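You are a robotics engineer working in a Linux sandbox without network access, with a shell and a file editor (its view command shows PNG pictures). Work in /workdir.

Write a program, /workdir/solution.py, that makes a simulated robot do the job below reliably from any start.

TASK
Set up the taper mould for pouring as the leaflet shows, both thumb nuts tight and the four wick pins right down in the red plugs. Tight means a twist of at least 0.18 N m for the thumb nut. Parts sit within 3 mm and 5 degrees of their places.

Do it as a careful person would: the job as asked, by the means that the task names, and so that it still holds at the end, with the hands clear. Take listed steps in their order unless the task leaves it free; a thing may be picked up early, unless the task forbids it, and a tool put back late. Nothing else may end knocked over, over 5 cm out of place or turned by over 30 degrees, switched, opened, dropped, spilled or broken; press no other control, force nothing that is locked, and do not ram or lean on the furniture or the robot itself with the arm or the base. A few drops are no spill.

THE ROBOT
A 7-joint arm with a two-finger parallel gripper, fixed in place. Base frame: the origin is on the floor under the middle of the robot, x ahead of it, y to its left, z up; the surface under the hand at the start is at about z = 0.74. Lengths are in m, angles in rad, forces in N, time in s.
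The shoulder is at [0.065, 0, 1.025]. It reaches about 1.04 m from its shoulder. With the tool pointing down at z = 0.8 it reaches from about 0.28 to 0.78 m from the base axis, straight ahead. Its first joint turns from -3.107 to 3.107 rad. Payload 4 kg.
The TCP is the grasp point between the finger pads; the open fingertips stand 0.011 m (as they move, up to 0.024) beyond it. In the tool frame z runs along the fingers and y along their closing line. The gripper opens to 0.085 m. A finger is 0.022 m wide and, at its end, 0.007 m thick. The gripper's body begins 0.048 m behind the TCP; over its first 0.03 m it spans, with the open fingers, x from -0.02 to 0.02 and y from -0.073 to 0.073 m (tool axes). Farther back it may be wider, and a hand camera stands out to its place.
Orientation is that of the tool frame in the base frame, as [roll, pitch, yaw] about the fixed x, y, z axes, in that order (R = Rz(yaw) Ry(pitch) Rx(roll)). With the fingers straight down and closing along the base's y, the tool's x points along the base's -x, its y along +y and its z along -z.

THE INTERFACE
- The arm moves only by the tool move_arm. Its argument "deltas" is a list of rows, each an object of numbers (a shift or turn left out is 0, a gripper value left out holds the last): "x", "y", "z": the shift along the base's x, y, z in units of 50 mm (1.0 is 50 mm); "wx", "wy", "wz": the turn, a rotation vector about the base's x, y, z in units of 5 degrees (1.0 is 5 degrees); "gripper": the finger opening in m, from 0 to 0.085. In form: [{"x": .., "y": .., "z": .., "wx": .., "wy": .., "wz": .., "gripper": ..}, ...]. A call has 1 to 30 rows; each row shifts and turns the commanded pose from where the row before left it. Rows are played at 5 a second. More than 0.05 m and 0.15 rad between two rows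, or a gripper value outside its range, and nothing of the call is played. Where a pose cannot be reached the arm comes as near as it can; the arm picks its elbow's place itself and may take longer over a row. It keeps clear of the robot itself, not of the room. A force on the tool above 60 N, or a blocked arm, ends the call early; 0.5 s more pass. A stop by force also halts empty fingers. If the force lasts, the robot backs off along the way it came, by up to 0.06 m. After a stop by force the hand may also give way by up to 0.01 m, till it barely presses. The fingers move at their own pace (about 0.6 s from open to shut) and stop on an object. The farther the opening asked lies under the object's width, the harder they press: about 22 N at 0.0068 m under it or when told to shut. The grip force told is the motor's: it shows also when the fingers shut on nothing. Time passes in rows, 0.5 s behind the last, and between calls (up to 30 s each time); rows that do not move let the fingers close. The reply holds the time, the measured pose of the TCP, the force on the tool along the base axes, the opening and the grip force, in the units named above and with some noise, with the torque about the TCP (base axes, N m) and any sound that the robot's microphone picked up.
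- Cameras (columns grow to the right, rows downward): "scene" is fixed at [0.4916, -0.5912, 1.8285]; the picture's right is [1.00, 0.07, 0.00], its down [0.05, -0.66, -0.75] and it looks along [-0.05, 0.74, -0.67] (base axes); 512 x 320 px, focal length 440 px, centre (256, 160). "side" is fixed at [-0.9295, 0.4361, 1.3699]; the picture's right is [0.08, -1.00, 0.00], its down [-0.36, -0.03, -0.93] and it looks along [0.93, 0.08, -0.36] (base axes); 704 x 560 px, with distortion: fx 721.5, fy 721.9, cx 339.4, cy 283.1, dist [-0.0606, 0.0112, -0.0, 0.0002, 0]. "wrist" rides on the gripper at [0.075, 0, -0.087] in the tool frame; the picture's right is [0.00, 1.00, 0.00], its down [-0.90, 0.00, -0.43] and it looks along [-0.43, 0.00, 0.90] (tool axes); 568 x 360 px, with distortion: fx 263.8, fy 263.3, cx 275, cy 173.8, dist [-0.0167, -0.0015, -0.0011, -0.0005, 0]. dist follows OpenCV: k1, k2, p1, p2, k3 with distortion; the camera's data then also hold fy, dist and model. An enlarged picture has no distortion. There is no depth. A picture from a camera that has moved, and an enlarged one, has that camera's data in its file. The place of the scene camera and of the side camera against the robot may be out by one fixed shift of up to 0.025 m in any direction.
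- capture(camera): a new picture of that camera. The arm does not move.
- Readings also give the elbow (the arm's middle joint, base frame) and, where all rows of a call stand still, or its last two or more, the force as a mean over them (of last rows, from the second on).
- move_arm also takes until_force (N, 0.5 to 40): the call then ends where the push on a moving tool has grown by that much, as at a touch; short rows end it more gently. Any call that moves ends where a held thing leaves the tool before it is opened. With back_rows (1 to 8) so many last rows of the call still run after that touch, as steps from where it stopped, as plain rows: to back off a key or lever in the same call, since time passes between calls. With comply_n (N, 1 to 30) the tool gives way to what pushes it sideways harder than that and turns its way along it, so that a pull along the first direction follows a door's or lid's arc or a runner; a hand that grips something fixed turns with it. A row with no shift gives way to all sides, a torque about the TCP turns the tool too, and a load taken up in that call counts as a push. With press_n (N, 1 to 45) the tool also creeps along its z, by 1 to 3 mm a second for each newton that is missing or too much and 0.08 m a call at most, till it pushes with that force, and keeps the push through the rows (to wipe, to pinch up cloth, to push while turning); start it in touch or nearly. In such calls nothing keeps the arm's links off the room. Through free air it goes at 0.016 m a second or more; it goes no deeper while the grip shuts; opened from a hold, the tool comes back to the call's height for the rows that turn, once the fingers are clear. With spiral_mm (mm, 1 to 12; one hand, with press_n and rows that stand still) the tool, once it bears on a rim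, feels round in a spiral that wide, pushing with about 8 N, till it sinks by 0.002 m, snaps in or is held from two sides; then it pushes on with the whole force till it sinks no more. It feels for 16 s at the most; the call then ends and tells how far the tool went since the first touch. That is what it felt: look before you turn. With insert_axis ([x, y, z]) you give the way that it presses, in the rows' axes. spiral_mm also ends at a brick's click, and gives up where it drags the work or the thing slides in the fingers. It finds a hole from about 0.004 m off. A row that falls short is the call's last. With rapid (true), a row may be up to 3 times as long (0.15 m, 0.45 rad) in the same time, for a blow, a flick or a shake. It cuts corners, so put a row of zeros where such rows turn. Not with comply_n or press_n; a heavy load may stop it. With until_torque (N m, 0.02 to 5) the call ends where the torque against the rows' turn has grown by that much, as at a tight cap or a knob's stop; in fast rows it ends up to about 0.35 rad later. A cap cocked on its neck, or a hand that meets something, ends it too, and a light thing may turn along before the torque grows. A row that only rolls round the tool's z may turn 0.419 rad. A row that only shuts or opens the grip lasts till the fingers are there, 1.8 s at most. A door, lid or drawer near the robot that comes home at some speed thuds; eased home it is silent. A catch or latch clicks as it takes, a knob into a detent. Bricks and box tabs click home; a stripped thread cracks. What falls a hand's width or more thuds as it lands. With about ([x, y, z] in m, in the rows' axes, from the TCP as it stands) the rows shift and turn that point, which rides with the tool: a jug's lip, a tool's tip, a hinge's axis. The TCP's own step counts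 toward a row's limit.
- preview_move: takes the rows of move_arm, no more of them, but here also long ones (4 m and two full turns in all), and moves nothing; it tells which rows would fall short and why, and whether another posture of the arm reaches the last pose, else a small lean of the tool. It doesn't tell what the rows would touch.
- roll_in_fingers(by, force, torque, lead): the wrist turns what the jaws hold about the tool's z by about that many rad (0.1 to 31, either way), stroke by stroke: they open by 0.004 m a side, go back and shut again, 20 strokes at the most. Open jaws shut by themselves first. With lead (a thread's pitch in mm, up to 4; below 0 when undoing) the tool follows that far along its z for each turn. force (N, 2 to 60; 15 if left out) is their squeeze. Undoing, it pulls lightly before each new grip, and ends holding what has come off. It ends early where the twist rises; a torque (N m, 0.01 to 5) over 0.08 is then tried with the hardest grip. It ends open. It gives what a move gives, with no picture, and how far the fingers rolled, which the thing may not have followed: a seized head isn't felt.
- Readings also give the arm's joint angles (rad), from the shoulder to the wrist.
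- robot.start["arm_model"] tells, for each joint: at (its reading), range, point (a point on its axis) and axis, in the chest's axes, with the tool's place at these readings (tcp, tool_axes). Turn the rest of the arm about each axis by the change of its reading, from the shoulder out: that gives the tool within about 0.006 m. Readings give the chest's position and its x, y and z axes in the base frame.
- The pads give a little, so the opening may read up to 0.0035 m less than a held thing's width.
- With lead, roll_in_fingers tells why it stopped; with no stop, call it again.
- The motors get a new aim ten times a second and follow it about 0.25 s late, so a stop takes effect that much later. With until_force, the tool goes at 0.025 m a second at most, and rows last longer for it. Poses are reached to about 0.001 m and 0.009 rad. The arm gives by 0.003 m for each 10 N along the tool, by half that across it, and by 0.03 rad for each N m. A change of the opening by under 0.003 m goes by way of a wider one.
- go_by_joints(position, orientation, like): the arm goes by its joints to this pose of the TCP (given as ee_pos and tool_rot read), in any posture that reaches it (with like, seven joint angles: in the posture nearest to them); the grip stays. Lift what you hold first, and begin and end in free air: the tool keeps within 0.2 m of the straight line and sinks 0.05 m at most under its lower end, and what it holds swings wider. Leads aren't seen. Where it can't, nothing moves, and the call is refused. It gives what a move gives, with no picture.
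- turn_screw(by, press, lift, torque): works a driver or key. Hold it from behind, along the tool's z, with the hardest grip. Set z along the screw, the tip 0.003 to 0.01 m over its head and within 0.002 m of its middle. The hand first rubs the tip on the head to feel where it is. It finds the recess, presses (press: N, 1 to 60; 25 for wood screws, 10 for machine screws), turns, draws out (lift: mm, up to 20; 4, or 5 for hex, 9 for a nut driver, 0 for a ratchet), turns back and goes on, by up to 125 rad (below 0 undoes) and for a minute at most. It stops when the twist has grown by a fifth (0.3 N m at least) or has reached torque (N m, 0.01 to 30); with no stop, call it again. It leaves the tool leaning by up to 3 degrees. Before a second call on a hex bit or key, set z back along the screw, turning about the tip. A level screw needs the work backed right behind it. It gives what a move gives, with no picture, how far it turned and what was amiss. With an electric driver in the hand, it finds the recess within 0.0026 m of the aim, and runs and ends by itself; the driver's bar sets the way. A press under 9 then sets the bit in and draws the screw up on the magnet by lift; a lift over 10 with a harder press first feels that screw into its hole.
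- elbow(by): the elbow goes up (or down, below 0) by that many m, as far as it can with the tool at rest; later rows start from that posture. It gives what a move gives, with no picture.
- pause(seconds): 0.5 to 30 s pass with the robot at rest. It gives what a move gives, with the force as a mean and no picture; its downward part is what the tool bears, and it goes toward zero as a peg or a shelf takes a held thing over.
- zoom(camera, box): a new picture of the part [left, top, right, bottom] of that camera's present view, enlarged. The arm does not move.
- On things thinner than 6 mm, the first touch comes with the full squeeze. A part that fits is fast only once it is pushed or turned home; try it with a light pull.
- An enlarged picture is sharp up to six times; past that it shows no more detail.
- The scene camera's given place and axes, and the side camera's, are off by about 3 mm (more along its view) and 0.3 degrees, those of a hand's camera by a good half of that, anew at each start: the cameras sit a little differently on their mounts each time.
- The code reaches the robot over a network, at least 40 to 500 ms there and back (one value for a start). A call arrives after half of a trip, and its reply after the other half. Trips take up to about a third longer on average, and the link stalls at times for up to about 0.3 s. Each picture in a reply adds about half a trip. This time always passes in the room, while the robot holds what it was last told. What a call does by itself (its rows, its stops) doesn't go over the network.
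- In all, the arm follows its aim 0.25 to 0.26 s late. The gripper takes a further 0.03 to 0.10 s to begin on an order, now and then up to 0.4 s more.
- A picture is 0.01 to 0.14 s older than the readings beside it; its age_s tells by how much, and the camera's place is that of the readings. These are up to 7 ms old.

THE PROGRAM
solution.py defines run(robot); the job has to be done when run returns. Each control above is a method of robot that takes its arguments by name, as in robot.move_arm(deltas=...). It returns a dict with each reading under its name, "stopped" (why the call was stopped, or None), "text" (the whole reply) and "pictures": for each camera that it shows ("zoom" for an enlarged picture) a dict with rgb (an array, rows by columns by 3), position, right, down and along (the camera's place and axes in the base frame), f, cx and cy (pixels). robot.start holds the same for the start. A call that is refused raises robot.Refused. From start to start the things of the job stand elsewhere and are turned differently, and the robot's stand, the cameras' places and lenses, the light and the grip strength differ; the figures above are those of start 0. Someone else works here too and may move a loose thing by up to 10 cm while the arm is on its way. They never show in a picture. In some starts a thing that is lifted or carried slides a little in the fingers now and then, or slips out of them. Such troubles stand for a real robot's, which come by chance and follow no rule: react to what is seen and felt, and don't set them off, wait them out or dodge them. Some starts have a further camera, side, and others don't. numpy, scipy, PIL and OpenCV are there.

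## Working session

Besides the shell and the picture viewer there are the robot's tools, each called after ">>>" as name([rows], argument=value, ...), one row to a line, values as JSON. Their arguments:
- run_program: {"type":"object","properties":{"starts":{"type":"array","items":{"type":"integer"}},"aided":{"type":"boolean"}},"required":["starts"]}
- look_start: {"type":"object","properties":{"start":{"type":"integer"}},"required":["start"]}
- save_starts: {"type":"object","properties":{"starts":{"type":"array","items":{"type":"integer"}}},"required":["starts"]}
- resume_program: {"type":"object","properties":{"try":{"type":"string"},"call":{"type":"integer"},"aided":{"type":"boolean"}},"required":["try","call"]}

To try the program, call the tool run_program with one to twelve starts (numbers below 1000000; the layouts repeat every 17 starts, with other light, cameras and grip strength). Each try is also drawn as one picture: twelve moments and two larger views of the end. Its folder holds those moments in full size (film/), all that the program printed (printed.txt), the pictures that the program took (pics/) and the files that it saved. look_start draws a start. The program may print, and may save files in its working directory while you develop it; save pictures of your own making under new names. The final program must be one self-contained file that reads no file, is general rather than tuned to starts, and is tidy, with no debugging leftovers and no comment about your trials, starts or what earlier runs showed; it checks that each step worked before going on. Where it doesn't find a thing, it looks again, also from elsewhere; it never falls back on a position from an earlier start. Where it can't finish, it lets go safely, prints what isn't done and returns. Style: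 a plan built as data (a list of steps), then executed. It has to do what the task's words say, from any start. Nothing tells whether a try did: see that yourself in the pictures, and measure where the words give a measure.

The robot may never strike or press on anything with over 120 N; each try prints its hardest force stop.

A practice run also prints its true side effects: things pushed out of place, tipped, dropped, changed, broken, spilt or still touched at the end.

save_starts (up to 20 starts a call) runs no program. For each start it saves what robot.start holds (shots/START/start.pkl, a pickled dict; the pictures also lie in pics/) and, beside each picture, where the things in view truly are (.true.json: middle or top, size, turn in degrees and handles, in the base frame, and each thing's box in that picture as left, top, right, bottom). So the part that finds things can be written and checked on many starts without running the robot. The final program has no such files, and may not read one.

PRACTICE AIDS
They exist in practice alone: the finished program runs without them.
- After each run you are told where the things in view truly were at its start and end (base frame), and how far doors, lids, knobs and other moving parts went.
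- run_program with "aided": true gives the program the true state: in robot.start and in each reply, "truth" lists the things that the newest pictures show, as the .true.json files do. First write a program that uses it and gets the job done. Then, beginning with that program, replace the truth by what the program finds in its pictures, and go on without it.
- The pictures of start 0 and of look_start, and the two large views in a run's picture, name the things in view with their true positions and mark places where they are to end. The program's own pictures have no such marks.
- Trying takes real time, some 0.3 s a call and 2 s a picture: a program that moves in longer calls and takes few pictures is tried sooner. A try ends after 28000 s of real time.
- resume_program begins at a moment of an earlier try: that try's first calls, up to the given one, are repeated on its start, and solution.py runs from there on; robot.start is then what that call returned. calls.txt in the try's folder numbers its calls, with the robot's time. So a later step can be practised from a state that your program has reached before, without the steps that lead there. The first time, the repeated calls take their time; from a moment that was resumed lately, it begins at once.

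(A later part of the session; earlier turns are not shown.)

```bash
        return raised(tool, skin(self.load(), 0.05), OVERHEAD)

    def check_grip(self):
        if self.held is not None and self.arm.width < 2 * MM:
            name, self.held = self.held.kind.name, None
            raise Setback(f"the {name} has left the fingers")

    def travel(self, tool, opening=None):
        """Goes over everything to a pose in free air."""
        for _ in range(3):
            obstacles = self.scene.obstacles() if self.scene else COLUMN
            path = way(self.arm.tool, tool, self.load(), obstacles, 0.03 if self.held else 0.044)
            self.arm.follow(path, opening)
            self.check_grip()
            if self.arm.near(tool, 6 * MM):
                return
            if self.held is None:
                self.arm.untangle()
        raise Setback("the arm did not get there")

    def lower(self, tool, step=0.02):
        """Goes straight to a pose, ready to stop at a touch."""
        self.arm.go(tool, step, until_force=6)
        self.check_grip()
        if not self.arm.near(tool, 5 * MM):
            raise Setback("the hand met something on its way down")

    def rise(self, height):
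        """Goes straight up as far as the arm reaches, and gives up a part that does not come."""
        arm = self.arm
        lift = next((lift for lift in (height, height / 2) if joints(shifted(arm.tool, lift * Z))), height / 4)
        arm.shift(lift * Z, 0.015, until_force=20)
        self.check_grip()
        if self.held is not None and arm.reply["wrist_force"][2] < -15:
            name, self.held = self.held.kind.name, None
            arm.grip(self.hold.width + 8 * MM)
            raise Setback(f"the {name} is stuck")

    # Looking

    def past_load(self, view):
        return view.behind([(self.arm.tool @ self.held.place, self.held.kind.solids)] if self.held else [])

    def picture_of(self, points, margin):
        return self.past_load(self.arm.picture_of(points, margin))

    def survey(self, angles, radius=0.5, height=1.24):
        """Pictures of the bench from stations on an arc round the shoulder."""
        arm, views = self.arm, []
        here = bearing(arm.tool[:3, 3])
        for angle in angles if abs(here - angles[0]) < abs(here - angles[-1]) else angles[::-1]:
            self.travel(station(angle, radius, height), None if self.held else FULL_OPENING)
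            views += [self.past_load(arm.picture(box)) for box in ((0.035, 0, 0.635, 0.6), (0.265, 0, 0.865, 0.6))]
        return views

    def views_from(self, tools, points):
        views = []
        for tool in tools:
            self.travel(tool, None if self.held else FULL_OPENING)
            views.append(self.picture_of(points, 0.08))
        return views

    def views_of_mould(self):
        """Pictures of the mould from all sides, and from close above it."""
        base = self.scene.base
        tools = [facing(base.middle + 0.03 * Z, bearing(base.middle) + heading * DEG, pitch * DEG, 0.35)
                 for heading, pitch in ((60, 17), (134, -40), (226, 17), (300, -40))]
        for side in (90, -90):
            rotation = base.place[:3, :3] @ pointing(side * DEG)
            tools.append(pose(base.middle - 0.04 * rotation[:, 0], rotation))
        tools = [self.overhead(tool) for tool in tools]
        obstacles = self.scene.obstacles()
        return self.views_from([tool for tool in filter(joints, tools) if clearance(tool, self.load(), obstacles) > 0.015],
                               base.corners)

    def find_base(self, rounds):
        """Surveys the bench till the base shows, or the head that sits over it; returns its pose and the views."""
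        topped = self.scene is not None and HEAD_SEAT in self.scene.seated
        kind, floor = (HEAD, HEAD_SEAT.home) if topped else (BASE, 0)
        views = []
        for angles, radius in rounds:
            views += self.survey(angles, radius)
            for place, quality in Chart(views, *WORKSPACE).find(kind, 1, floors=[floor])[:1]:
                if quality > 0.5:
                    return level(place), views
        raise Unfinished("the base is not to be seen")

    def begin(self):
        """Finds the base, learns from it how the camera sits, and finds everything else."""
        arm = self.arm
        arm.shift(max(0, 1.14 - arm.tool[2, 3]) * Z)
        arm.untangle()
        place, views = self.find_base([(BEARINGS, 0.5), (BEARINGS + 7 * DEG, 0.42)])
        self.scene = scene = Scene(place, views)
        arm.mount, place, quality = calibrate(BASE, place, scene.screened(self.views_of_mould()))
        if quality < 0.5:
            self.scene, arm.mount = None, np.eye(4)
            raise Setback("the base is not as it was seen")
        for view in views:
            view.camera = view.camera @ arm.mount
        scene.move_base(place)
        chart = scene.chart(views, *WORKSPACE)
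        scene.fixtures, scene.spots = chart.fixtures(), chart.clearings()
        self.take_stock(chart, undisturbed=True)
        self.search()

    def take_stock(self, chart, undisturbed=False):
        """Finds what is missing on a chart. Whatever may have fallen, or shows badly, gets a closer look."""
        scene = self.scene
        for kind in filter(scene.missing, MOVABLE):
            wanted = scene.missing(kind)
            for place, quality in chart.find(kind, wanted, scene.middles(kind), (0, 25, 135))[:wanted + 2]:
                if scene.missing(kind) and apart(kind, place, scene.middles(kind)):
                    if undisturbed and quality > 0.65 and lean(place) < 10 * DEG:
                        scene.loose.append(Thing(kind, place))
                    elif quality > 0.15:
                        self.study(Thing(kind, place))

    def study(self, thing):
        """Looks from several sides at what may be a part, and notes how it lies if it is one."""
        scene, kind = self.scene, thing.kind
        points = np.vstack([thing.corners + shift for shift in 0.025 * circle(4)])
        views = self.views_from(viewpoints(points.mean(0), scene.obstacles(), 4), points)
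        if views:
            chart = Chart(scene.screened(views, thing), thing.middle, 0.06 + np.ptp(kind.corners, axis=0).max() / 2)
            place, quality = chart.examine(kind, scene.middles(kind))
            if quality > 0.55:
                scene.loose.append(Thing(kind, place))

    def search(self, point=None):
        """Looks for missing things: round a point first, then all over the bench, then from elsewhere."""
        scene = self.scene
        rounds = [(BEARINGS, 0.5, 1.24, WORKSPACE), (BEARINGS + 7 * DEG, 0.58, 1.2, WORKSPACE)]
        if point is not None:
            rounds.insert(0, (beside(point), 0.5, 1.24, (point, 0.33)))
        for angles, radius, height, area in rounds:
            if any(map(scene.missing, MOVABLE)):
                views = self.survey(angles, radius, height)
                scene.confirm(views)
                self.take_stock(scene.chart(views, *area))

    def inspect(self):
        """Measures the base anew and checks the seats that show; tells if they are filled as they were."""
        scene = self.scene
        for _ in range(3):
            views = self.views_of_mould()
            place, quality = fit(BASE, scene.base.place, scene.screened(views, scene.base), leeway(5, 0.01, 0.01, 2), 8 * MM)
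            if quality > 0.55:
                break
            scene.move_base(self.find_base([(beside(scene.base.middle), 0.5), (BEARINGS, 0.45)])[0])
        else:
            raise Unfinished("the base cannot be measured")
        scene.move_base(place)
        before = set(scene.seated)
        for seat in reversed(SEATS):
            if not scene.covered(seat) and (seat in before or self.held is None and scene.missing(seat.kind)):
                scene.check_seat(seat, views, {seat.foot, seat.home})
        return set(scene.seated) == before

    def mould_stands(self):
        """Checks with one picture that the mould is where it was; if it is not, inspects it."""
        scene = self.scene
        top = scene.seated.get(HEAD_SEAT, scene.base)
        views = scene.screened([self.picture_of(top.corners, 0.15)], top)
        place, quality = fit(top.kind, top.place, views, leeway(3, 0.01, 0.01, 1), 5 * MM)
        if quality > 0.45 and norm(carry(place, top.kind.corners) - top.corners, axis=1).max() < 2 * MM:
            return True
        if not self.inspect():
            raise Setback("the mould has been disturbed")
        return False

    def look_in_hand(self):
        """Measures how the held part sits in the fingers, wherever it has slid to; tells if that was seen."""
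        arm, held = self.arm, self.held
        views = [arm.picture_of(carry(arm.tool, held.corners), 0.3).seen_from(arm.tool)]
        spread = np.array([3 * MM, 0.5 * MM, 3 * MM, 1 * DEG, 4 * DEG, 1 * DEG])
        guesses = [shifted(turned(held.place, angle * DEG * Y, 0.015 * Z), np.array([x, 0, z]) * MM)
                   for angle in both(8, 16, 26) for z in (0, 6, 12) for x in both(6)]
        place, quality = best_fit(held.kind, guesses, views, spread, 4 * MM, 0.6)
        if quality > 0.45:
            held.place = place
        return quality > 0.45

    def check_seat(self, seat, *feet):
        corners = carry(self.scene.place_of(seat, seat.foot), skin(seat.kind.solids[:1], 0.05))
        if not self.scene.check_seat(seat, [self.picture_of(corners, 0.5 if seat.kind.round else 0.05)], feet):
            raise Setback(f"the {seat.kind.name} does not sit as it should")

    # Handling

    def take(self, thing, move):
        """Looks at a part from overhead and from close by, grips it and lifts it."""
        arm, scene, kind = self.arm, self.scene, thing.kind
        hold, opening = move.hold, move.pick.opening
        thing.place = move.pick.tool @ inverse(hold.tool)
        self.travel(self.overhead(shifted(move.pick.tool, 0.04 * Z)), opening)
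        if not scene.confirm([arm.picture((0.15, 0, 0.85, 0.7))]):
            raise Setback("something has been moved")
        scene.loose.remove(thing)
        views = []
        for close in (False, True):
            views += scene.screened([arm.picture_of(thing.corners, 0.4 if kind in (PLUG, TUBE, NUT) else 0.1)], thing)
            thing.place = locate(thing, views, 3 * MM if close else 6 * MM)
            if agreement(kind, thing.place, views[-1:]) < 0.45 * min(1, 2 * visible(kind, thing.place, views[-1])):
                raise Setback(f"the {kind.name} is not as it was seen")
            tool = thing.place @ hold.tool
            least = FLOOR if close else thing.corners[:, 2].max() + 0.025
            self.lower(shifted(tool, max(0, least - lowest(tool, hold.width)) * Z), 0.01 if close else 0.02)
        arm.settle(tool, 0.8 * MM)
        arm.grip(0)
        if not -5 * MM < arm.width - hold.width < 2.5 * MM:
            arm.grip(opening)
            raise Setback(f"the fingers did not close on the {kind.name}")
        self.held, self.hold = Thing(kind, inverse(arm.tool) @ thing.place), hold
        self.rise(0.04)

    def let_go(self):
        """Opens the fingers and draws the hand back; returns the part where it was left."""
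        thing = Thing(self.held.kind, self.arm.tool @ self.held.place)
        self.arm.grip(self.hold.width + 8 * MM)
        self.held = None
        self.rise(0.045)
        return thing

    def set_down(self, place):
        """Lowers the held part on a clearing till it bears, and lets it go."""
        self.travel(self.overhead(place @ inverse(self.held.place)))
        self.look_in_hand()
        tool = place @ inverse(self.held.place)
        self.travel(self.overhead(tool))
        self.arm.go(shifted(tool, -3 * MM * Z), 0.01, until_force=5)
        self.check_grip()
        self.scene.loose.append(self.let_go())

    def put_away(self):
        kind, obstacles = self.held.kind, self.scene.obstacles()
        here = Thing(kind, self.arm.tool @ self.held.place)
        for rest in [LYING] if kind is PIN else [UPRIGHT, LYING]:
            for place in self.scene.clearings(here, rest):
                drop = stance(kind, place, self.hold, obstacles, 0.04, (4 * MM,))
                if drop.tool is not None:
                    return self.set_down(drop.tool @ inverse(self.hold.tool))
        if kind is PIN:
            return self.lay_pin_down()
        raise Unfinished(f"there is no room to set the {kind.name} down")

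    def stage(self, thing):
        """Moves a part to a clearing where it is handier, upright if that can be done; tells if it could."""
        kind, obstacles = thing.kind, self.scene.obstacles(thing)
        for rest in [UPRIGHT] * (kind is not PIN) + [LYING] * bool(lean(thing.place) > 25 * DEG):
            places = self.scene.clearings(thing, rest)
            for place, move in zip(places, transfers(kind, thing.place, places, HOLDS[kind], obstacles)):
                if move.hold and handy(kind, place, obstacles):
                    self.take(thing, move)
                    self.set_down(move.drop.tool @ inverse(move.hold.tool))
                    return True
        return False

    def drag(self, thing):
        """Draws a part that cannot be gripped a little way, with the fingertips on its top; tells if it could."""
        arm, scene = self.arm, self.scene
        over = thing.skin[norm((thing.skin - thing.middle)[:, :2], axis=1) < thing.kind.width * 0.6]
        slide = scene.way_out(thing)
        tool = fingertips_on(np.array([*thing.middle[:2], over[:, 2].max()]), scene.obstacles(thing), slide)
        if tool is None:
            return False
        self.travel(self.overhead(tool), 0)
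        scene.loose.remove(thing)
        arm.go(shifted(tool, -4 * MM * Z), 0.01, until_force=4)
        arm.shift(slide, 4 * MM, until_force=15)
        self.rise(0.04)
        self.study(Thing(thing.kind, shifted(thing.place, slide * 0.7)))
        self.search(thing.middle)
        return True

    def rearrange(self, things):
        """Moves one of some parts to a clearing, or else a neighbour that hems it in, or else drags it free."""
        scene = self.scene
        neighbours = [other for other in scene.loose if other not in things and any(
            other.gap(thing) < 0.06 and not handy(thing.kind, thing.place, scene.obstacles(thing))
            and handy(thing.kind, thing.place, scene.obstacles(thing, other)) for thing in things)]
        if not any(map(self.stage, things + neighbours)) and not any(map(self.drag, things)):
            raise Unfinished(f"the {things[0].kind.name} cannot be gripped")

    def fetch(self, seat):
        """Clears a seat, and takes up the part that is handiest for it."""
        scene, kind = self.scene, seat.kind
        for _ in range(12):
            goal = Thing(kind, scene.place_of(seat, seat.foot))
            parts = [thing for thing in scene.loose if thing.kind is kind]
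            if not parts:
                raise Unfinished(f"no further {kind.name} is to be seen")
            strays = [thing for thing in scene.loose
                      if goal.gap(thing) < 0.012 or distance(BASE.solids[:1], carry(
                          inverse(scene.base.place), thing.skin) * (X + Y) + 0.01 * Z).min() < -4 * MM]
            moves = {thing: next(transfers(kind, thing.place, [goal.place], seating_holds(kind), scene.obstacles(thing),
                                           (seat.entry - seat.foot + 10) * MM)) for thing in parts}
            thing = min(parts, key=lambda part: moves[part].cost - 100 * (part in strays))
            if moves[thing].hold and all(stray is thing for stray in strays):
                return self.take(thing, moves[thing])
            self.rearrange(strays or parts)
        raise Unfinished(f"no {kind.name} can be made ready")

    def approach(self, seat):
        """Brings the held part over its seat, checking on the mould on the way; returns the part's place."""
        kind, depth = seat.kind, (seat.entry - seat.foot) * MM
        for _ in range(3):
            drop = stance(kind, self.scene.place_of(seat, seat.foot), self.hold, self.scene.obstacles(), depth + 0.01, (4 * MM,))
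            if drop.tool is None:
                break
            place = drop.tool @ inverse(self.hold.tool)
            above = from_polar(*polar(drop.tool)[:4], 0, 0)
            sides = [shifted(above, side * place[:3, 1]) for side in ((0,) if kind.round else (-0.1, 0.1))]
            self.travel(self.overhead(min(sides, key=lambda tool: abs(polar(tool)[1] - 0.4))))
            if self.mould_stands():
                if not self.look_in_hand():
                    break
                tool = place @ inverse(self.held.place)
                if not joints(tool) or clearance(tool, hand(self.hold.width + 8 * MM), self.scene.obstacles()) < 0.3 * MM:
                    break
                self.travel(self.overhead(tool))
                self.lower(shifted(tool, (depth + 6 * MM) * Z))
                return place
        raise Setback(f"the {kind.name} cannot be brought to its seat")

    def hole_for(self, seat, place):
        """A pin's place, moved under its hole as the guide shows it from here."""
        guide = self.scene.seated[GUIDE_SEAT]
        hole = np.array([seat.x, 0, 8]) * MM
        views = self.scene.screened([self.picture_of(carry(guide.place, hole + circle(8) * 0.03), 0.15)], guide)
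        seen, quality = fit(GUIDE, guide.place, views, leeway(1.5, 0.01, 0.01, 0.2), 2.5 * MM)
        return shifted(place, (carry(seen, hole) - place[:3, 3]) * (X + Y)) if quality > 0.5 else place

    def set_in(self, seat, place):
        """Lowers the held part into its seat by feel; tells if it got there."""
        arm, kind, depth = self.arm, seat.kind, (seat.entry - seat.foot) * MM

        def left():
            self.check_grip()
            return (arm.tool @ self.held.place)[2, 3] - place[2, 3]

        for _ in range(3):
            if not self.look_in_hand():
                break
            if kind is PIN:
                place = self.hole_for(seat, place)
            tool = place @ inverse(self.held.place)
            arm.settle(tool, 0.6 * MM, self.held.corners)
            bears = not arm.go(tool if kind is PIN else shifted(tool, -4 * MM * Z), 2.5 * MM, until_force=5)
            if left() > 2.5 * MM and kind is not PIN:
                arm.feel_in()
            if left() < 5 * MM if kind is PIN else bears and left() < 2.5 * MM:
                return True
            arm.shift((depth + 6 * MM - left()) * Z, 0.01, until_force=20)
        return False

    # The steps

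    def place(self, seat):
        """Fetches a part and sets it in its seat."""
        if seat in self.scene.seated:
            return
        self.fetch(seat)
        if not any(self.set_in(seat, self.approach(seat)) for _ in range(2)):
            raise Setback(f"the {seat.kind.name} does not go in")
        self.let_go()
        self.check_seat(seat, *{seat.foot, seat.home})

    def screw(self, seat, turns, twist=None):
        """Turns a nut down by so many turns, or within them till it takes a twist."""
        arm, scene = self.arm, self.scene
        hold = min(seating_holds(NUT), key=lambda hold: abs(hold.tool[2, 3] - fingertip(hold.width) - 5.5 * MM))
        for _ in range(2):
            nut = scene.seated[seat]
            tool = stance(NUT, nut.place, hold, scene.obstacles(nut), 0.02, (6 * MM,)).tool
            if tool is None:
                raise Unfinished("there is no room to turn the nut")
            self.travel(self.overhead(tool), hold.width + 12 * MM)
            if self.mould_stands():
                break
        self.lower(nut.place @ pose(rotation=nut.place[:3, :3].T @ tool[:3, :3] @ hold.tool[:3, :3].T) @ hold.tool, 0.01)
        arm.settle(tool, 0.5 * MM)
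        _, taken = arm.roll(turns, twist or SNUG)
        self.rise(0.045)
        self.check_seat(seat, seat.home)
        self.rise(0.1)
        arm.untangle()
        if twist and not taken:
            raise Setback("the nut did not take the twist")

    def press(self, seat):
        """Pushes a pin right down with the shut fingertips."""
        arm, scene = self.arm, self.scene
        top = carry(scene.place_of(seat, seat.home), PIN.corners[:, 2].max() * Z)
        tool = fingertips_on(top, scene.obstacles(scene.seated[seat]))
        if tool is None:
            raise Unfinished("there is no room to press the pin")
        self.travel(self.overhead(tool), 0)
        arm.settle(tool, 0.8 * MM)
        bears = not arm.go(shifted(tool, -8 * MM * Z), 2 * MM, until_force=15)
        proud = arm.tool[2, 3] - tool[2, 3]
        arm.shift(0.045 * Z, 0.015)
        arm.grip(0.04)
        if not bears or abs(proud) > 6 * MM:
            raise Setback("the pin is not right down")
        self.check_seat(seat, seat.home)

    def look_over(self, _):
        if not self.inspect():
            raise Setback("the mould is not as it should be")

    def recover(self):
        """Gets the hand free and empty, and takes stock."""
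        point = self.arm.tool[:3, 3]
        self.rise(0.05)
        if self.held is not None:
            self.put_away()
        self.inspect()
        self.search(point)

    def leave(self):
        """Sets down what is held and takes the open hand up and away."""
        if self.held is not None:
            self.rise(0.05)
            self.put_away()
        self.travel(station(bearing(self.arm.tool[:3, 3]), 0.45, 1.24), FULL_OPENING)


Step = namedtuple("Step", "words action seat details", defaults=((),))
PLAN = [
    *(Step(f"plug {k} in its socket", Job.place, seat) for k, seat in enumerate(PLUGS, 1)),
    *(Step(f"tube {k} on its plug", Job.place, seat) for k, seat in enumerate(TUBES, 1)),
    Step("pouring head on the tubes", Job.place, HEAD_SEAT),
    Step("pin guide on the head", Job.place, GUIDE_SEAT),
    # One nut tightened alone would tip the head over the outer tube, so both come down before either pulls.
    Step("thumb nut 1 on its stud", Job.place, NUTS[0]),
    Step("thumb nut 1 run down", Job.screw, NUTS[0], (5,)),
    Step("thumb nut 2 on its stud", Job.place, NUTS[1]),
    Step("thumb nut 2 snug", Job.screw, NUTS[1], (8, SNUG)),
    Step("thumb nut 1 snug", Job.screw, NUTS[0], (3, SNUG)),
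    Step("thumb nut 2 tight", Job.screw, NUTS[1], (3, TIGHT)),
    Step("thumb nut 1 tight", Job.screw, NUTS[0], (3, TIGHT)),
    Step("thumb nut 2 still tight", Job.screw, NUTS[1], (3, TIGHT)),
    *(Step(f"wick pin {k} {words}", action, seat) for k, seat in enumerate(PINS, 1)
      for words, action in (("through the guide", Job.place), ("right down in its plug", Job.press))),
    Step("the whole mould looked over", Job.look_over, HEAD_SEAT),
]


def work(job, done):
    """Takes the steps in their order. After a setback, those whose part has left its seat are taken again."""
    setbacks, upset = 0, False
    while len(done) < len(PLAN):
        step = next(step for step in PLAN if step not in done)
        try:
            if job.scene is None:
                job.begin()
            elif upset:
                job.recover()
                done -= {step for step in done if step.seat not in job.scene.seated}
            else:
                step.action(job, step.seat, *step.details)
                done.add(step)
            upset = False
        except (Setback, job.arm.robot.Refused) as setback:
            print(f"{step.words}: {setback}")
            setbacks, upset = setbacks + 1, True
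            if setbacks > 25:
                raise Unfinished("too much has gone wrong") from setback


def run(robot):
    job, done = Job(robot), set()
    try:
        work(job, done)
    except Unfinished as reason:
        print(f"Stopping: {reason}")
    try:
        job.leave()
    except (Setback, Unfinished, robot.Refused) as reason:
        print(f"While leaving: {reason}")
    for step in PLAN:
        if step not in done:
            print(f"Not done: {step.words}")
E
```

```text
(no output)
```

```bash
cd /workdir && ls -la . src dev && wc -l src/*.py dev/*.py && cat dev/build.sh
```

```text
.:
total 108
drwxr-xr-x  8 agent agent  4096 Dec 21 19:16 .
drwxr-xr-x 22 root  root   4096 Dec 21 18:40 ..
drwxr-xr-x  2 agent agent  4096 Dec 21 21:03 dev
drwxr-xr-x  2 agent agent  4096 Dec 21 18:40 pics
drwxr-xr-x 39 agent agent  4096 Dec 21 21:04 runs
drwxr-xr-x 31 agent agent  4096 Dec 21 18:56 shots
-rw-r--r--  1 agent agent 74436 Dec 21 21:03 solution.py
drwxr-xr-x  2 agent agent  4096 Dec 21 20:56 src
drwxr-xr-x  3 agent agent  4096 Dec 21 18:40 start0

dev:
total 176
drwxr-xr-x 2 agent agent  4096 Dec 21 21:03 .
drwxr-xr-x 8 agent agent  4096 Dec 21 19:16 ..
-rwxr-xr-x 1 agent agent   286 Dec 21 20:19 build.sh
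-rw-r--r-- 1 agent agent  2262 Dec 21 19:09 collect1.py
-rw-r--r-- 1 agent agent  1547 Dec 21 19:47 collect2.py
-rw-r--r-- 1 agent agent  1764 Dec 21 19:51 dims.py
-rw-r--r-- 1 agent agent  3952 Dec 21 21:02 dims2.py
-rw-r--r-- 1 agent agent   270 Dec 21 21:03 ed.py
-rw-r--r-- 1 agent agent  3685 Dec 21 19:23 exp1.py
-rw-r--r-- 1 agent agent  1176 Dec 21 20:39 exp2.py
-rw-r--r-- 1 agent agent   975 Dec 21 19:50 leaf.py
-rw-r--r-- 1 agent agent  1964 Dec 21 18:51 lib0.py
-rw-r--r-- 1 agent agent  2705 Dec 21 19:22 meas.py
-rw-r--r-- 1 agent agent   616 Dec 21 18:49 mont.py
-rw-r--r-- 1 agent agent   278 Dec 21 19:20 mount1.pkl
-rw-r--r-- 1 agent agent   278 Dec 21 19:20 mount10.pkl
-rw-r--r-- 1 agent agent  1913 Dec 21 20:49 rebias.py
-rw-r--r-- 1 agent agent   407 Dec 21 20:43 show.py
-rw-r--r-- 1 agent agent 70033 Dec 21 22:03 sol.py
-rw-r--r-- 1 agent agent  1013 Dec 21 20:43 stat.py
-rw-r--r-- 1 agent agent  1549 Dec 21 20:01 tfind.py
-rw-r--r-- 1 agent agent   815 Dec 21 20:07 tplan.py
-rw-r--r-- 1 agent agent  4403 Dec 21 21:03 trace.py
-rw-r--r-- 1 agent agent  2256 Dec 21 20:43 util.py
-rw-r--r-- 1 agent agent   866 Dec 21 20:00 vfit.py
-rw-r--r-- 1 agent agent   455 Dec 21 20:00 vmask.py

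src:
total 108
drwxr-xr-x 2 agent agent  4096 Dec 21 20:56 .
drwxr-xr-x 8 agent agent  4096 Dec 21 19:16 ..
-rw-r--r-- 1 agent agent  5180 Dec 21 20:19 a_geometry.py
-rw-r--r-- 1 agent agent  4464 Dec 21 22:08 b_parts.py
-rw-r--r-- 1 agent agent 11127 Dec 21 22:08 c_vision.py
-rw-r--r-- 1 agent agent 12202 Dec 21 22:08 d_finder.py
-rw-r--r-- 1 agent agent  9392 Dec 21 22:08 e_arm.py
-rw-r--r-- 1 agent agent 11062 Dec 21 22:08 f_planner.py
-rw-r--r-- 1 agent agent  7765 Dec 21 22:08 g_scene.py
-rw-r--r-- 1 agent agent 25190 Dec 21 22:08 h_job.py
   149 src/a_geometry.py
   106 src/b_parts.py
   231 src/c_vision.py
   202 src/d_finder.py
   201 src/e_arm.py
   219 src/f_planner.py
   166 src/g_scene.py
   524 src/h_job.py
    46 dev/collect1.py
    29 dev/collect2.py
    32 dev/dims.py
    63 dev/dims2.py
     7 dev/ed.py
    60 dev/exp1.py
    22 dev/exp2.py
    18 dev/leaf.py
    39 dev/lib0.py
    44 dev/meas.py
    13 dev/mont.py
    38 dev/rebias.py
     8 dev/show.py
  1496 dev/sol.py
    15 dev/stat.py
    25 dev/tfind.py
    15 dev/tplan.py
    81 dev/trace.py
    43 dev/util.py
    14 dev/vfit.py
     8 dev/vmask.py
  3914 total
#!/bin/bash
cd /workdir; if [ "$1" = final ]; then cat src/*.py > solution.py; else cat src/*.py dev/trace.py > solution.py; fi
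python3 -m pyflakes solution.py 2>/dev/null | grep -v redefinition; python3 -c "import ast;ast.parse(open('/workdir/solution.py').read())"; wc -l solution.py
```

```bash
cd /workdir && cat src/a_*.py src/b_parts.py
```

```text
"""Sets up the taper mould: plugs, tubes, pouring head, pin guide, thumb nuts and wick pins.

The hand camera finds every part by fitting a model of its edges to pictures. Each part is looked at
before it is gripped and again in the fingers, is set in by feel, and is checked in its seat.
"""
import copy
import functools
import itertools
import math
from collections import namedtuple
from dataclasses import dataclass

import cv2
import numpy as np
from scipy import ndimage
from scipy.spatial import cKDTree
from scipy.spatial.transform import Rotation

# ---------------------------------------------------------------------------------------------------
# Poses and solids (metres and radians; a pose is a 4 x 4 matrix)
# ---------------------------------------------------------------------------------------------------

X, Y, Z = np.eye(3)
MM = 0.001
DEG = math.pi / 180
norm = np.linalg.norm


def turn(vector):
    return cv2.Rodrigues(np.array(vector, float))[0]


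def turn_between(start, end):
    """The rotation vector, in outer axes, that leads from one pose's orientation to another's."""
    return Rotation.from_matrix(end[:3, :3] @ start[:3, :3].T).as_rotvec()


def unit(vectors):
    return vectors / np.maximum(norm(vectors, axis=-1, keepdims=True), 1e-12)


def swing(start, end):
    """The least rotation vector that takes one direction into another."""
    axis = np.cross(start, end)
    return (unit(axis) if norm(axis) > 1e-9 else X) * math.atan2(norm(axis), start @ end)


def wrap(angle):
    return (angle + math.pi) % (2 * math.pi) - math.pi


def pose(position=(0, 0, 0), rotation=np.eye(3)):
    result = np.eye(4)
    result[:3, :3], result[:3, 3] = rotation, position
    return result


def inverse(frame):
    return pose(-frame[:3, :3].T @ frame[:3, 3], frame[:3, :3].T)


def carry(frame, points):
    return np.asarray(points, float) @ frame[:3, :3].T + frame[:3, 3]


def shifted(frame, shift):
    return pose(frame[:3, 3] + shift, frame[:3, :3])


def turned(frame, vector, pivot):
    rotation = turn(vector)
    return pose(pivot + rotation @ (frame[:3, 3] - pivot), rotation @ frame[:3, :3])


def lean(frame):
    """The angle between a pose's z axis and the vertical."""
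    return math.acos(np.clip(frame[2, 2], -1, 1))


def circle(count):
    angles = np.arange(count) * 2 * math.pi / count
    return np.stack([np.cos(angles), np.sin(angles), 0 * angles], 1)


def spaced(start, end, step):
    return np.linspace(start, end, max(2, math.ceil(norm(np.subtract(end, start)) / step) + 1))


Solid = namedtuple("Solid", "round centre half")


def block(xs, ys, zs):
    """A box from its spans in mm; a single number stands for a span to both sides."""
    spans = np.array([(-s, s) if np.isscalar(s) else sorted(s) for s in (xs, ys, zs)]) * MM
    return Solid(False, spans.mean(1), (spans[:, 1] - spans[:, 0]) / 2)


def drum(radius, zs, x=0):
    """A cylinder along z, in mm."""
    return block((x - radius, x + radius), radius, zs)._replace(round=True)


def distance(solids, points):
    """Signed distance from each point to the nearest solid."""
    nearest = np.full(points.shape[:-1], np.inf)
    for solid in solids:
        offset = points - solid.centre
        over = np.abs(offset) - solid.half
        if solid.round:
            over = np.stack([np.hypot(offset[..., 0], offset[..., 1]) - solid.half[0], over[..., 2]], -1)
        nearest = np.minimum(nearest, norm(np.maximum(over, 0), axis=-1) + np.minimum(over.max(-1), 0))
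    return nearest


def first_hit(solids, eye, points):
    """Where the sight line to each point first meets a solid: 1 at the point, infinite if never."""
    rays = points - eye
    rays = np.where(np.abs(rays) < 1e-12, 1e-12, rays)
    first = np.full(points.shape[:-1], np.inf)
    for solid in solids:
        start = eye - solid.centre
        low, high = (-solid.half - start) / rays, (solid.half - start) / rays
        enter, leave = np.minimum(low, high).max(-1), np.maximum(low, high).min(-1)
        if solid.round:
            a, b = (rays[..., :2] ** 2).sum(-1), rays[..., :2] @ start[:2]
            square = b * b - a * (start[:2] @ start[:2] - solid.half[0] ** 2)
            root = np.sqrt(np.maximum(square, 0))
            enter = np.maximum(enter, (-b - root) / a)
            leave = np.where(square > 0, np.minimum(leave, (root - b) / a), -np.inf)
        first = np.where((enter < leave) & (enter > 0), np.minimum(first, enter), first)
    return first


def skin(solids, step):
    """Points spread over the surfaces of solids."""
    points = []
    for solid in solids:
        if solid.round:
            radius, height = solid.half[0], solid.half[2]
            rim = circle(max(4, math.ceil(2 * math.pi * radius / step))) * radius
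            local = [rim + z * Z for z in spaced(-height, height, step)]
            local = np.vstack(local + [rim / 2 + height * Z, rim / 2 - height * Z])
        else:
            local = np.stack(np.meshgrid(*[spaced(-h, h, step) for h in solid.half]), -1).reshape(-1, 3)
            local = local[(np.abs(local) > solid.half - 1e-9).any(1)]
        points.append(local + solid.centre)
    return np.vstack(points)


# ---------------------------------------------------------------------------------------------------
# The parts (sizes in mm; each has its origin under its middle and z up as it sits in the mould)
# ---------------------------------------------------------------------------------------------------

BENCH = 0.739
SOCKETS = (-23, 23, -69, 69)
STUDS = (-115, 115)
PITCH = 1 * MM

# A tone weighs the logarithms of red, green and blue so that one material stands out from its
# surroundings. "any" takes whatever change of colour there is.
TONES = {
    "red": (1.4, -1.4, 0), "unred": (-1.4, 1.4, 0), "green": (-1, 1, 0), "brown": (1, -1, 0),
    "blue": (-0.7, 0, 0.7), "gold": (-0.3, 1.7, -1.4), "pale": (-0.3, 0, 1.3), "dull": (0.3, 0, -1.3),
    "dark": (-0.8, 0, 0), "shaded": (-0.4, -0.5, -0.4), "any": (0, 0, 0),
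}

Outline = namedtuple("Outline", "solids tone weight", defaults=(1.0,))
Loop = namedtuple("Loop", "points along tone facing weight")


def ring(radius, z, tone, x=0, facing=1, weight=1.0):
    """A round edge on a face that looks up (or down); the tone is higher inside."""
    rim = circle(min(48, max(14, round(4 * radius))))
    return Loop((rim * radius + x * X + z * Z) * MM, np.cross(Z, rim), tone, facing, weight)


def border(half_x, half_y, z, tone):
    """A rectangular edge on a face that looks up; the tone is higher inside."""
    corners = np.array([(sx * half_x, sy * half_y, z) for sx, sy in ((1, 1), (-1, 1), (-1, -1), (1, -1))]) * MM
    sides = [spaced(a, b, 4 * MM)[1:-1] for a, b in zip(corners, np.roll(corners, -1, 0))]
    return Loop(np.vstack(sides), np.vstack([np.tile(unit(s[1] - s[0]), (len(s), 1)) for s in sides]), tone, 1, 1.0)


@dataclass(eq=False)
class Kind:
    """A sort of thing: its shape, and the edges that it shows."""
    name: str
    count: int
    solids: list
    outlines: list
    loops: list = ()
    reversible: bool = False

    def __post_init__(self):
        self.round = self.solids[0].round
        self.corners = skin(self.solids, 25 * MM)
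        self.step = np.clip(np.ptp(self.corners, axis=0).max() / 40, 2 * MM, 12 * MM)
        self.skin = skin(self.solids, max(5 * MM, self.step))
        self.middle = self.solids[0].centre
        self.width = 2 * self.solids[0].half[1]


def base_kind():
    slab = block(134.9, 40, (2.2, 17.9))
    return Kind("base", 1, [slab] + [drum(3, (17, 154), x) for x in STUDS], [Outline([slab], "blue")],
                [ring(15.1, 16.2, "shaded", x, weight=0.3) for x in SOCKETS])


def plug_kind():
    solids = [drum(14.4, (0.5, 14)), drum(9.5, (14, 20.5)), drum(8.4, (20.5, 23.8))]
    return Kind("plug", 4, solids, [Outline(solids, "red")], [ring(7.27, 23.8, "shaded", weight=0.4)])


def tube_kind():
    wall = [drum(12.8, (0, 90))]
    rims = [ring(radius, z, tone, facing=facing) for radius, tone in ((12.74, "pale"), (9.74, "dull"))
            for z, facing in ((0, -1), (90, 1))]
    return Kind("tube", 4, wall, [Outline(wall, "any", 0.25)], rims, reversible=True)


def head_kind():
    solids = [block(132, 24, (0, 8))] + [block(*spans, (0, 24)) for side in (-1, 1) for spans in
                                         ((132, (21 * side, 24 * side)), ((96 * side, 132 * side), 24))]
    loops = [border(95.7, 20.9, 24, "shaded")] + [ring(3.4, 24, "shaded", x) for x in STUDS]
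    loops += [ring(9.08, 7.5, "brown", x, weight=0.5) for x in SOCKETS]
    loops += [ring(14, 0, "shaded", x, facing=-1, weight=0.5) for x in SOCKETS]
    return Kind("head", 1, solids, [Outline([block(132, 23.93, (0, 24))], "green")], loops)


def guide_kind():
    bar = [block(132, 10, (0, 8))]
    return Kind("guide", 1, bar, [Outline(bar, "pale")],
                [ring(1.7, 5.6, "dull", x) for x in SOCKETS] + [ring(3.4, 6.4, "dull", x) for x in STUDS])


def nut_kind():
    solids = [drum(13, (3.7, 14.2)), drum(7, (0, 3.7))]
    return Kind("nut", 2, solids, [Outline(solids, "gold")],
                [ring(3.35, 14.2, "shaded"), ring(3.35, 0, "shaded", facing=-1)])


def pin_kind():
    knob, shank = drum(6.3, (117, 130.7)), drum(1.5, (0, 117))
    return Kind("pin", 4, [knob, shank], [Outline([knob], "dark"), Outline([shank], "any", 0.08)])


def leaflet_kind():
    board = [block(210, (0, 310), (-2, 0))]
    return Kind("leaflet", 1, board, [Outline(board, "pale")])


BASE, PLUG, TUBE, HEAD = base_kind(), plug_kind(), tube_kind(), head_kind()
GUIDE, NUT, PIN, LEAFLET = guide_kind(), nut_kind(), pin_kind(), leaflet_kind()
```

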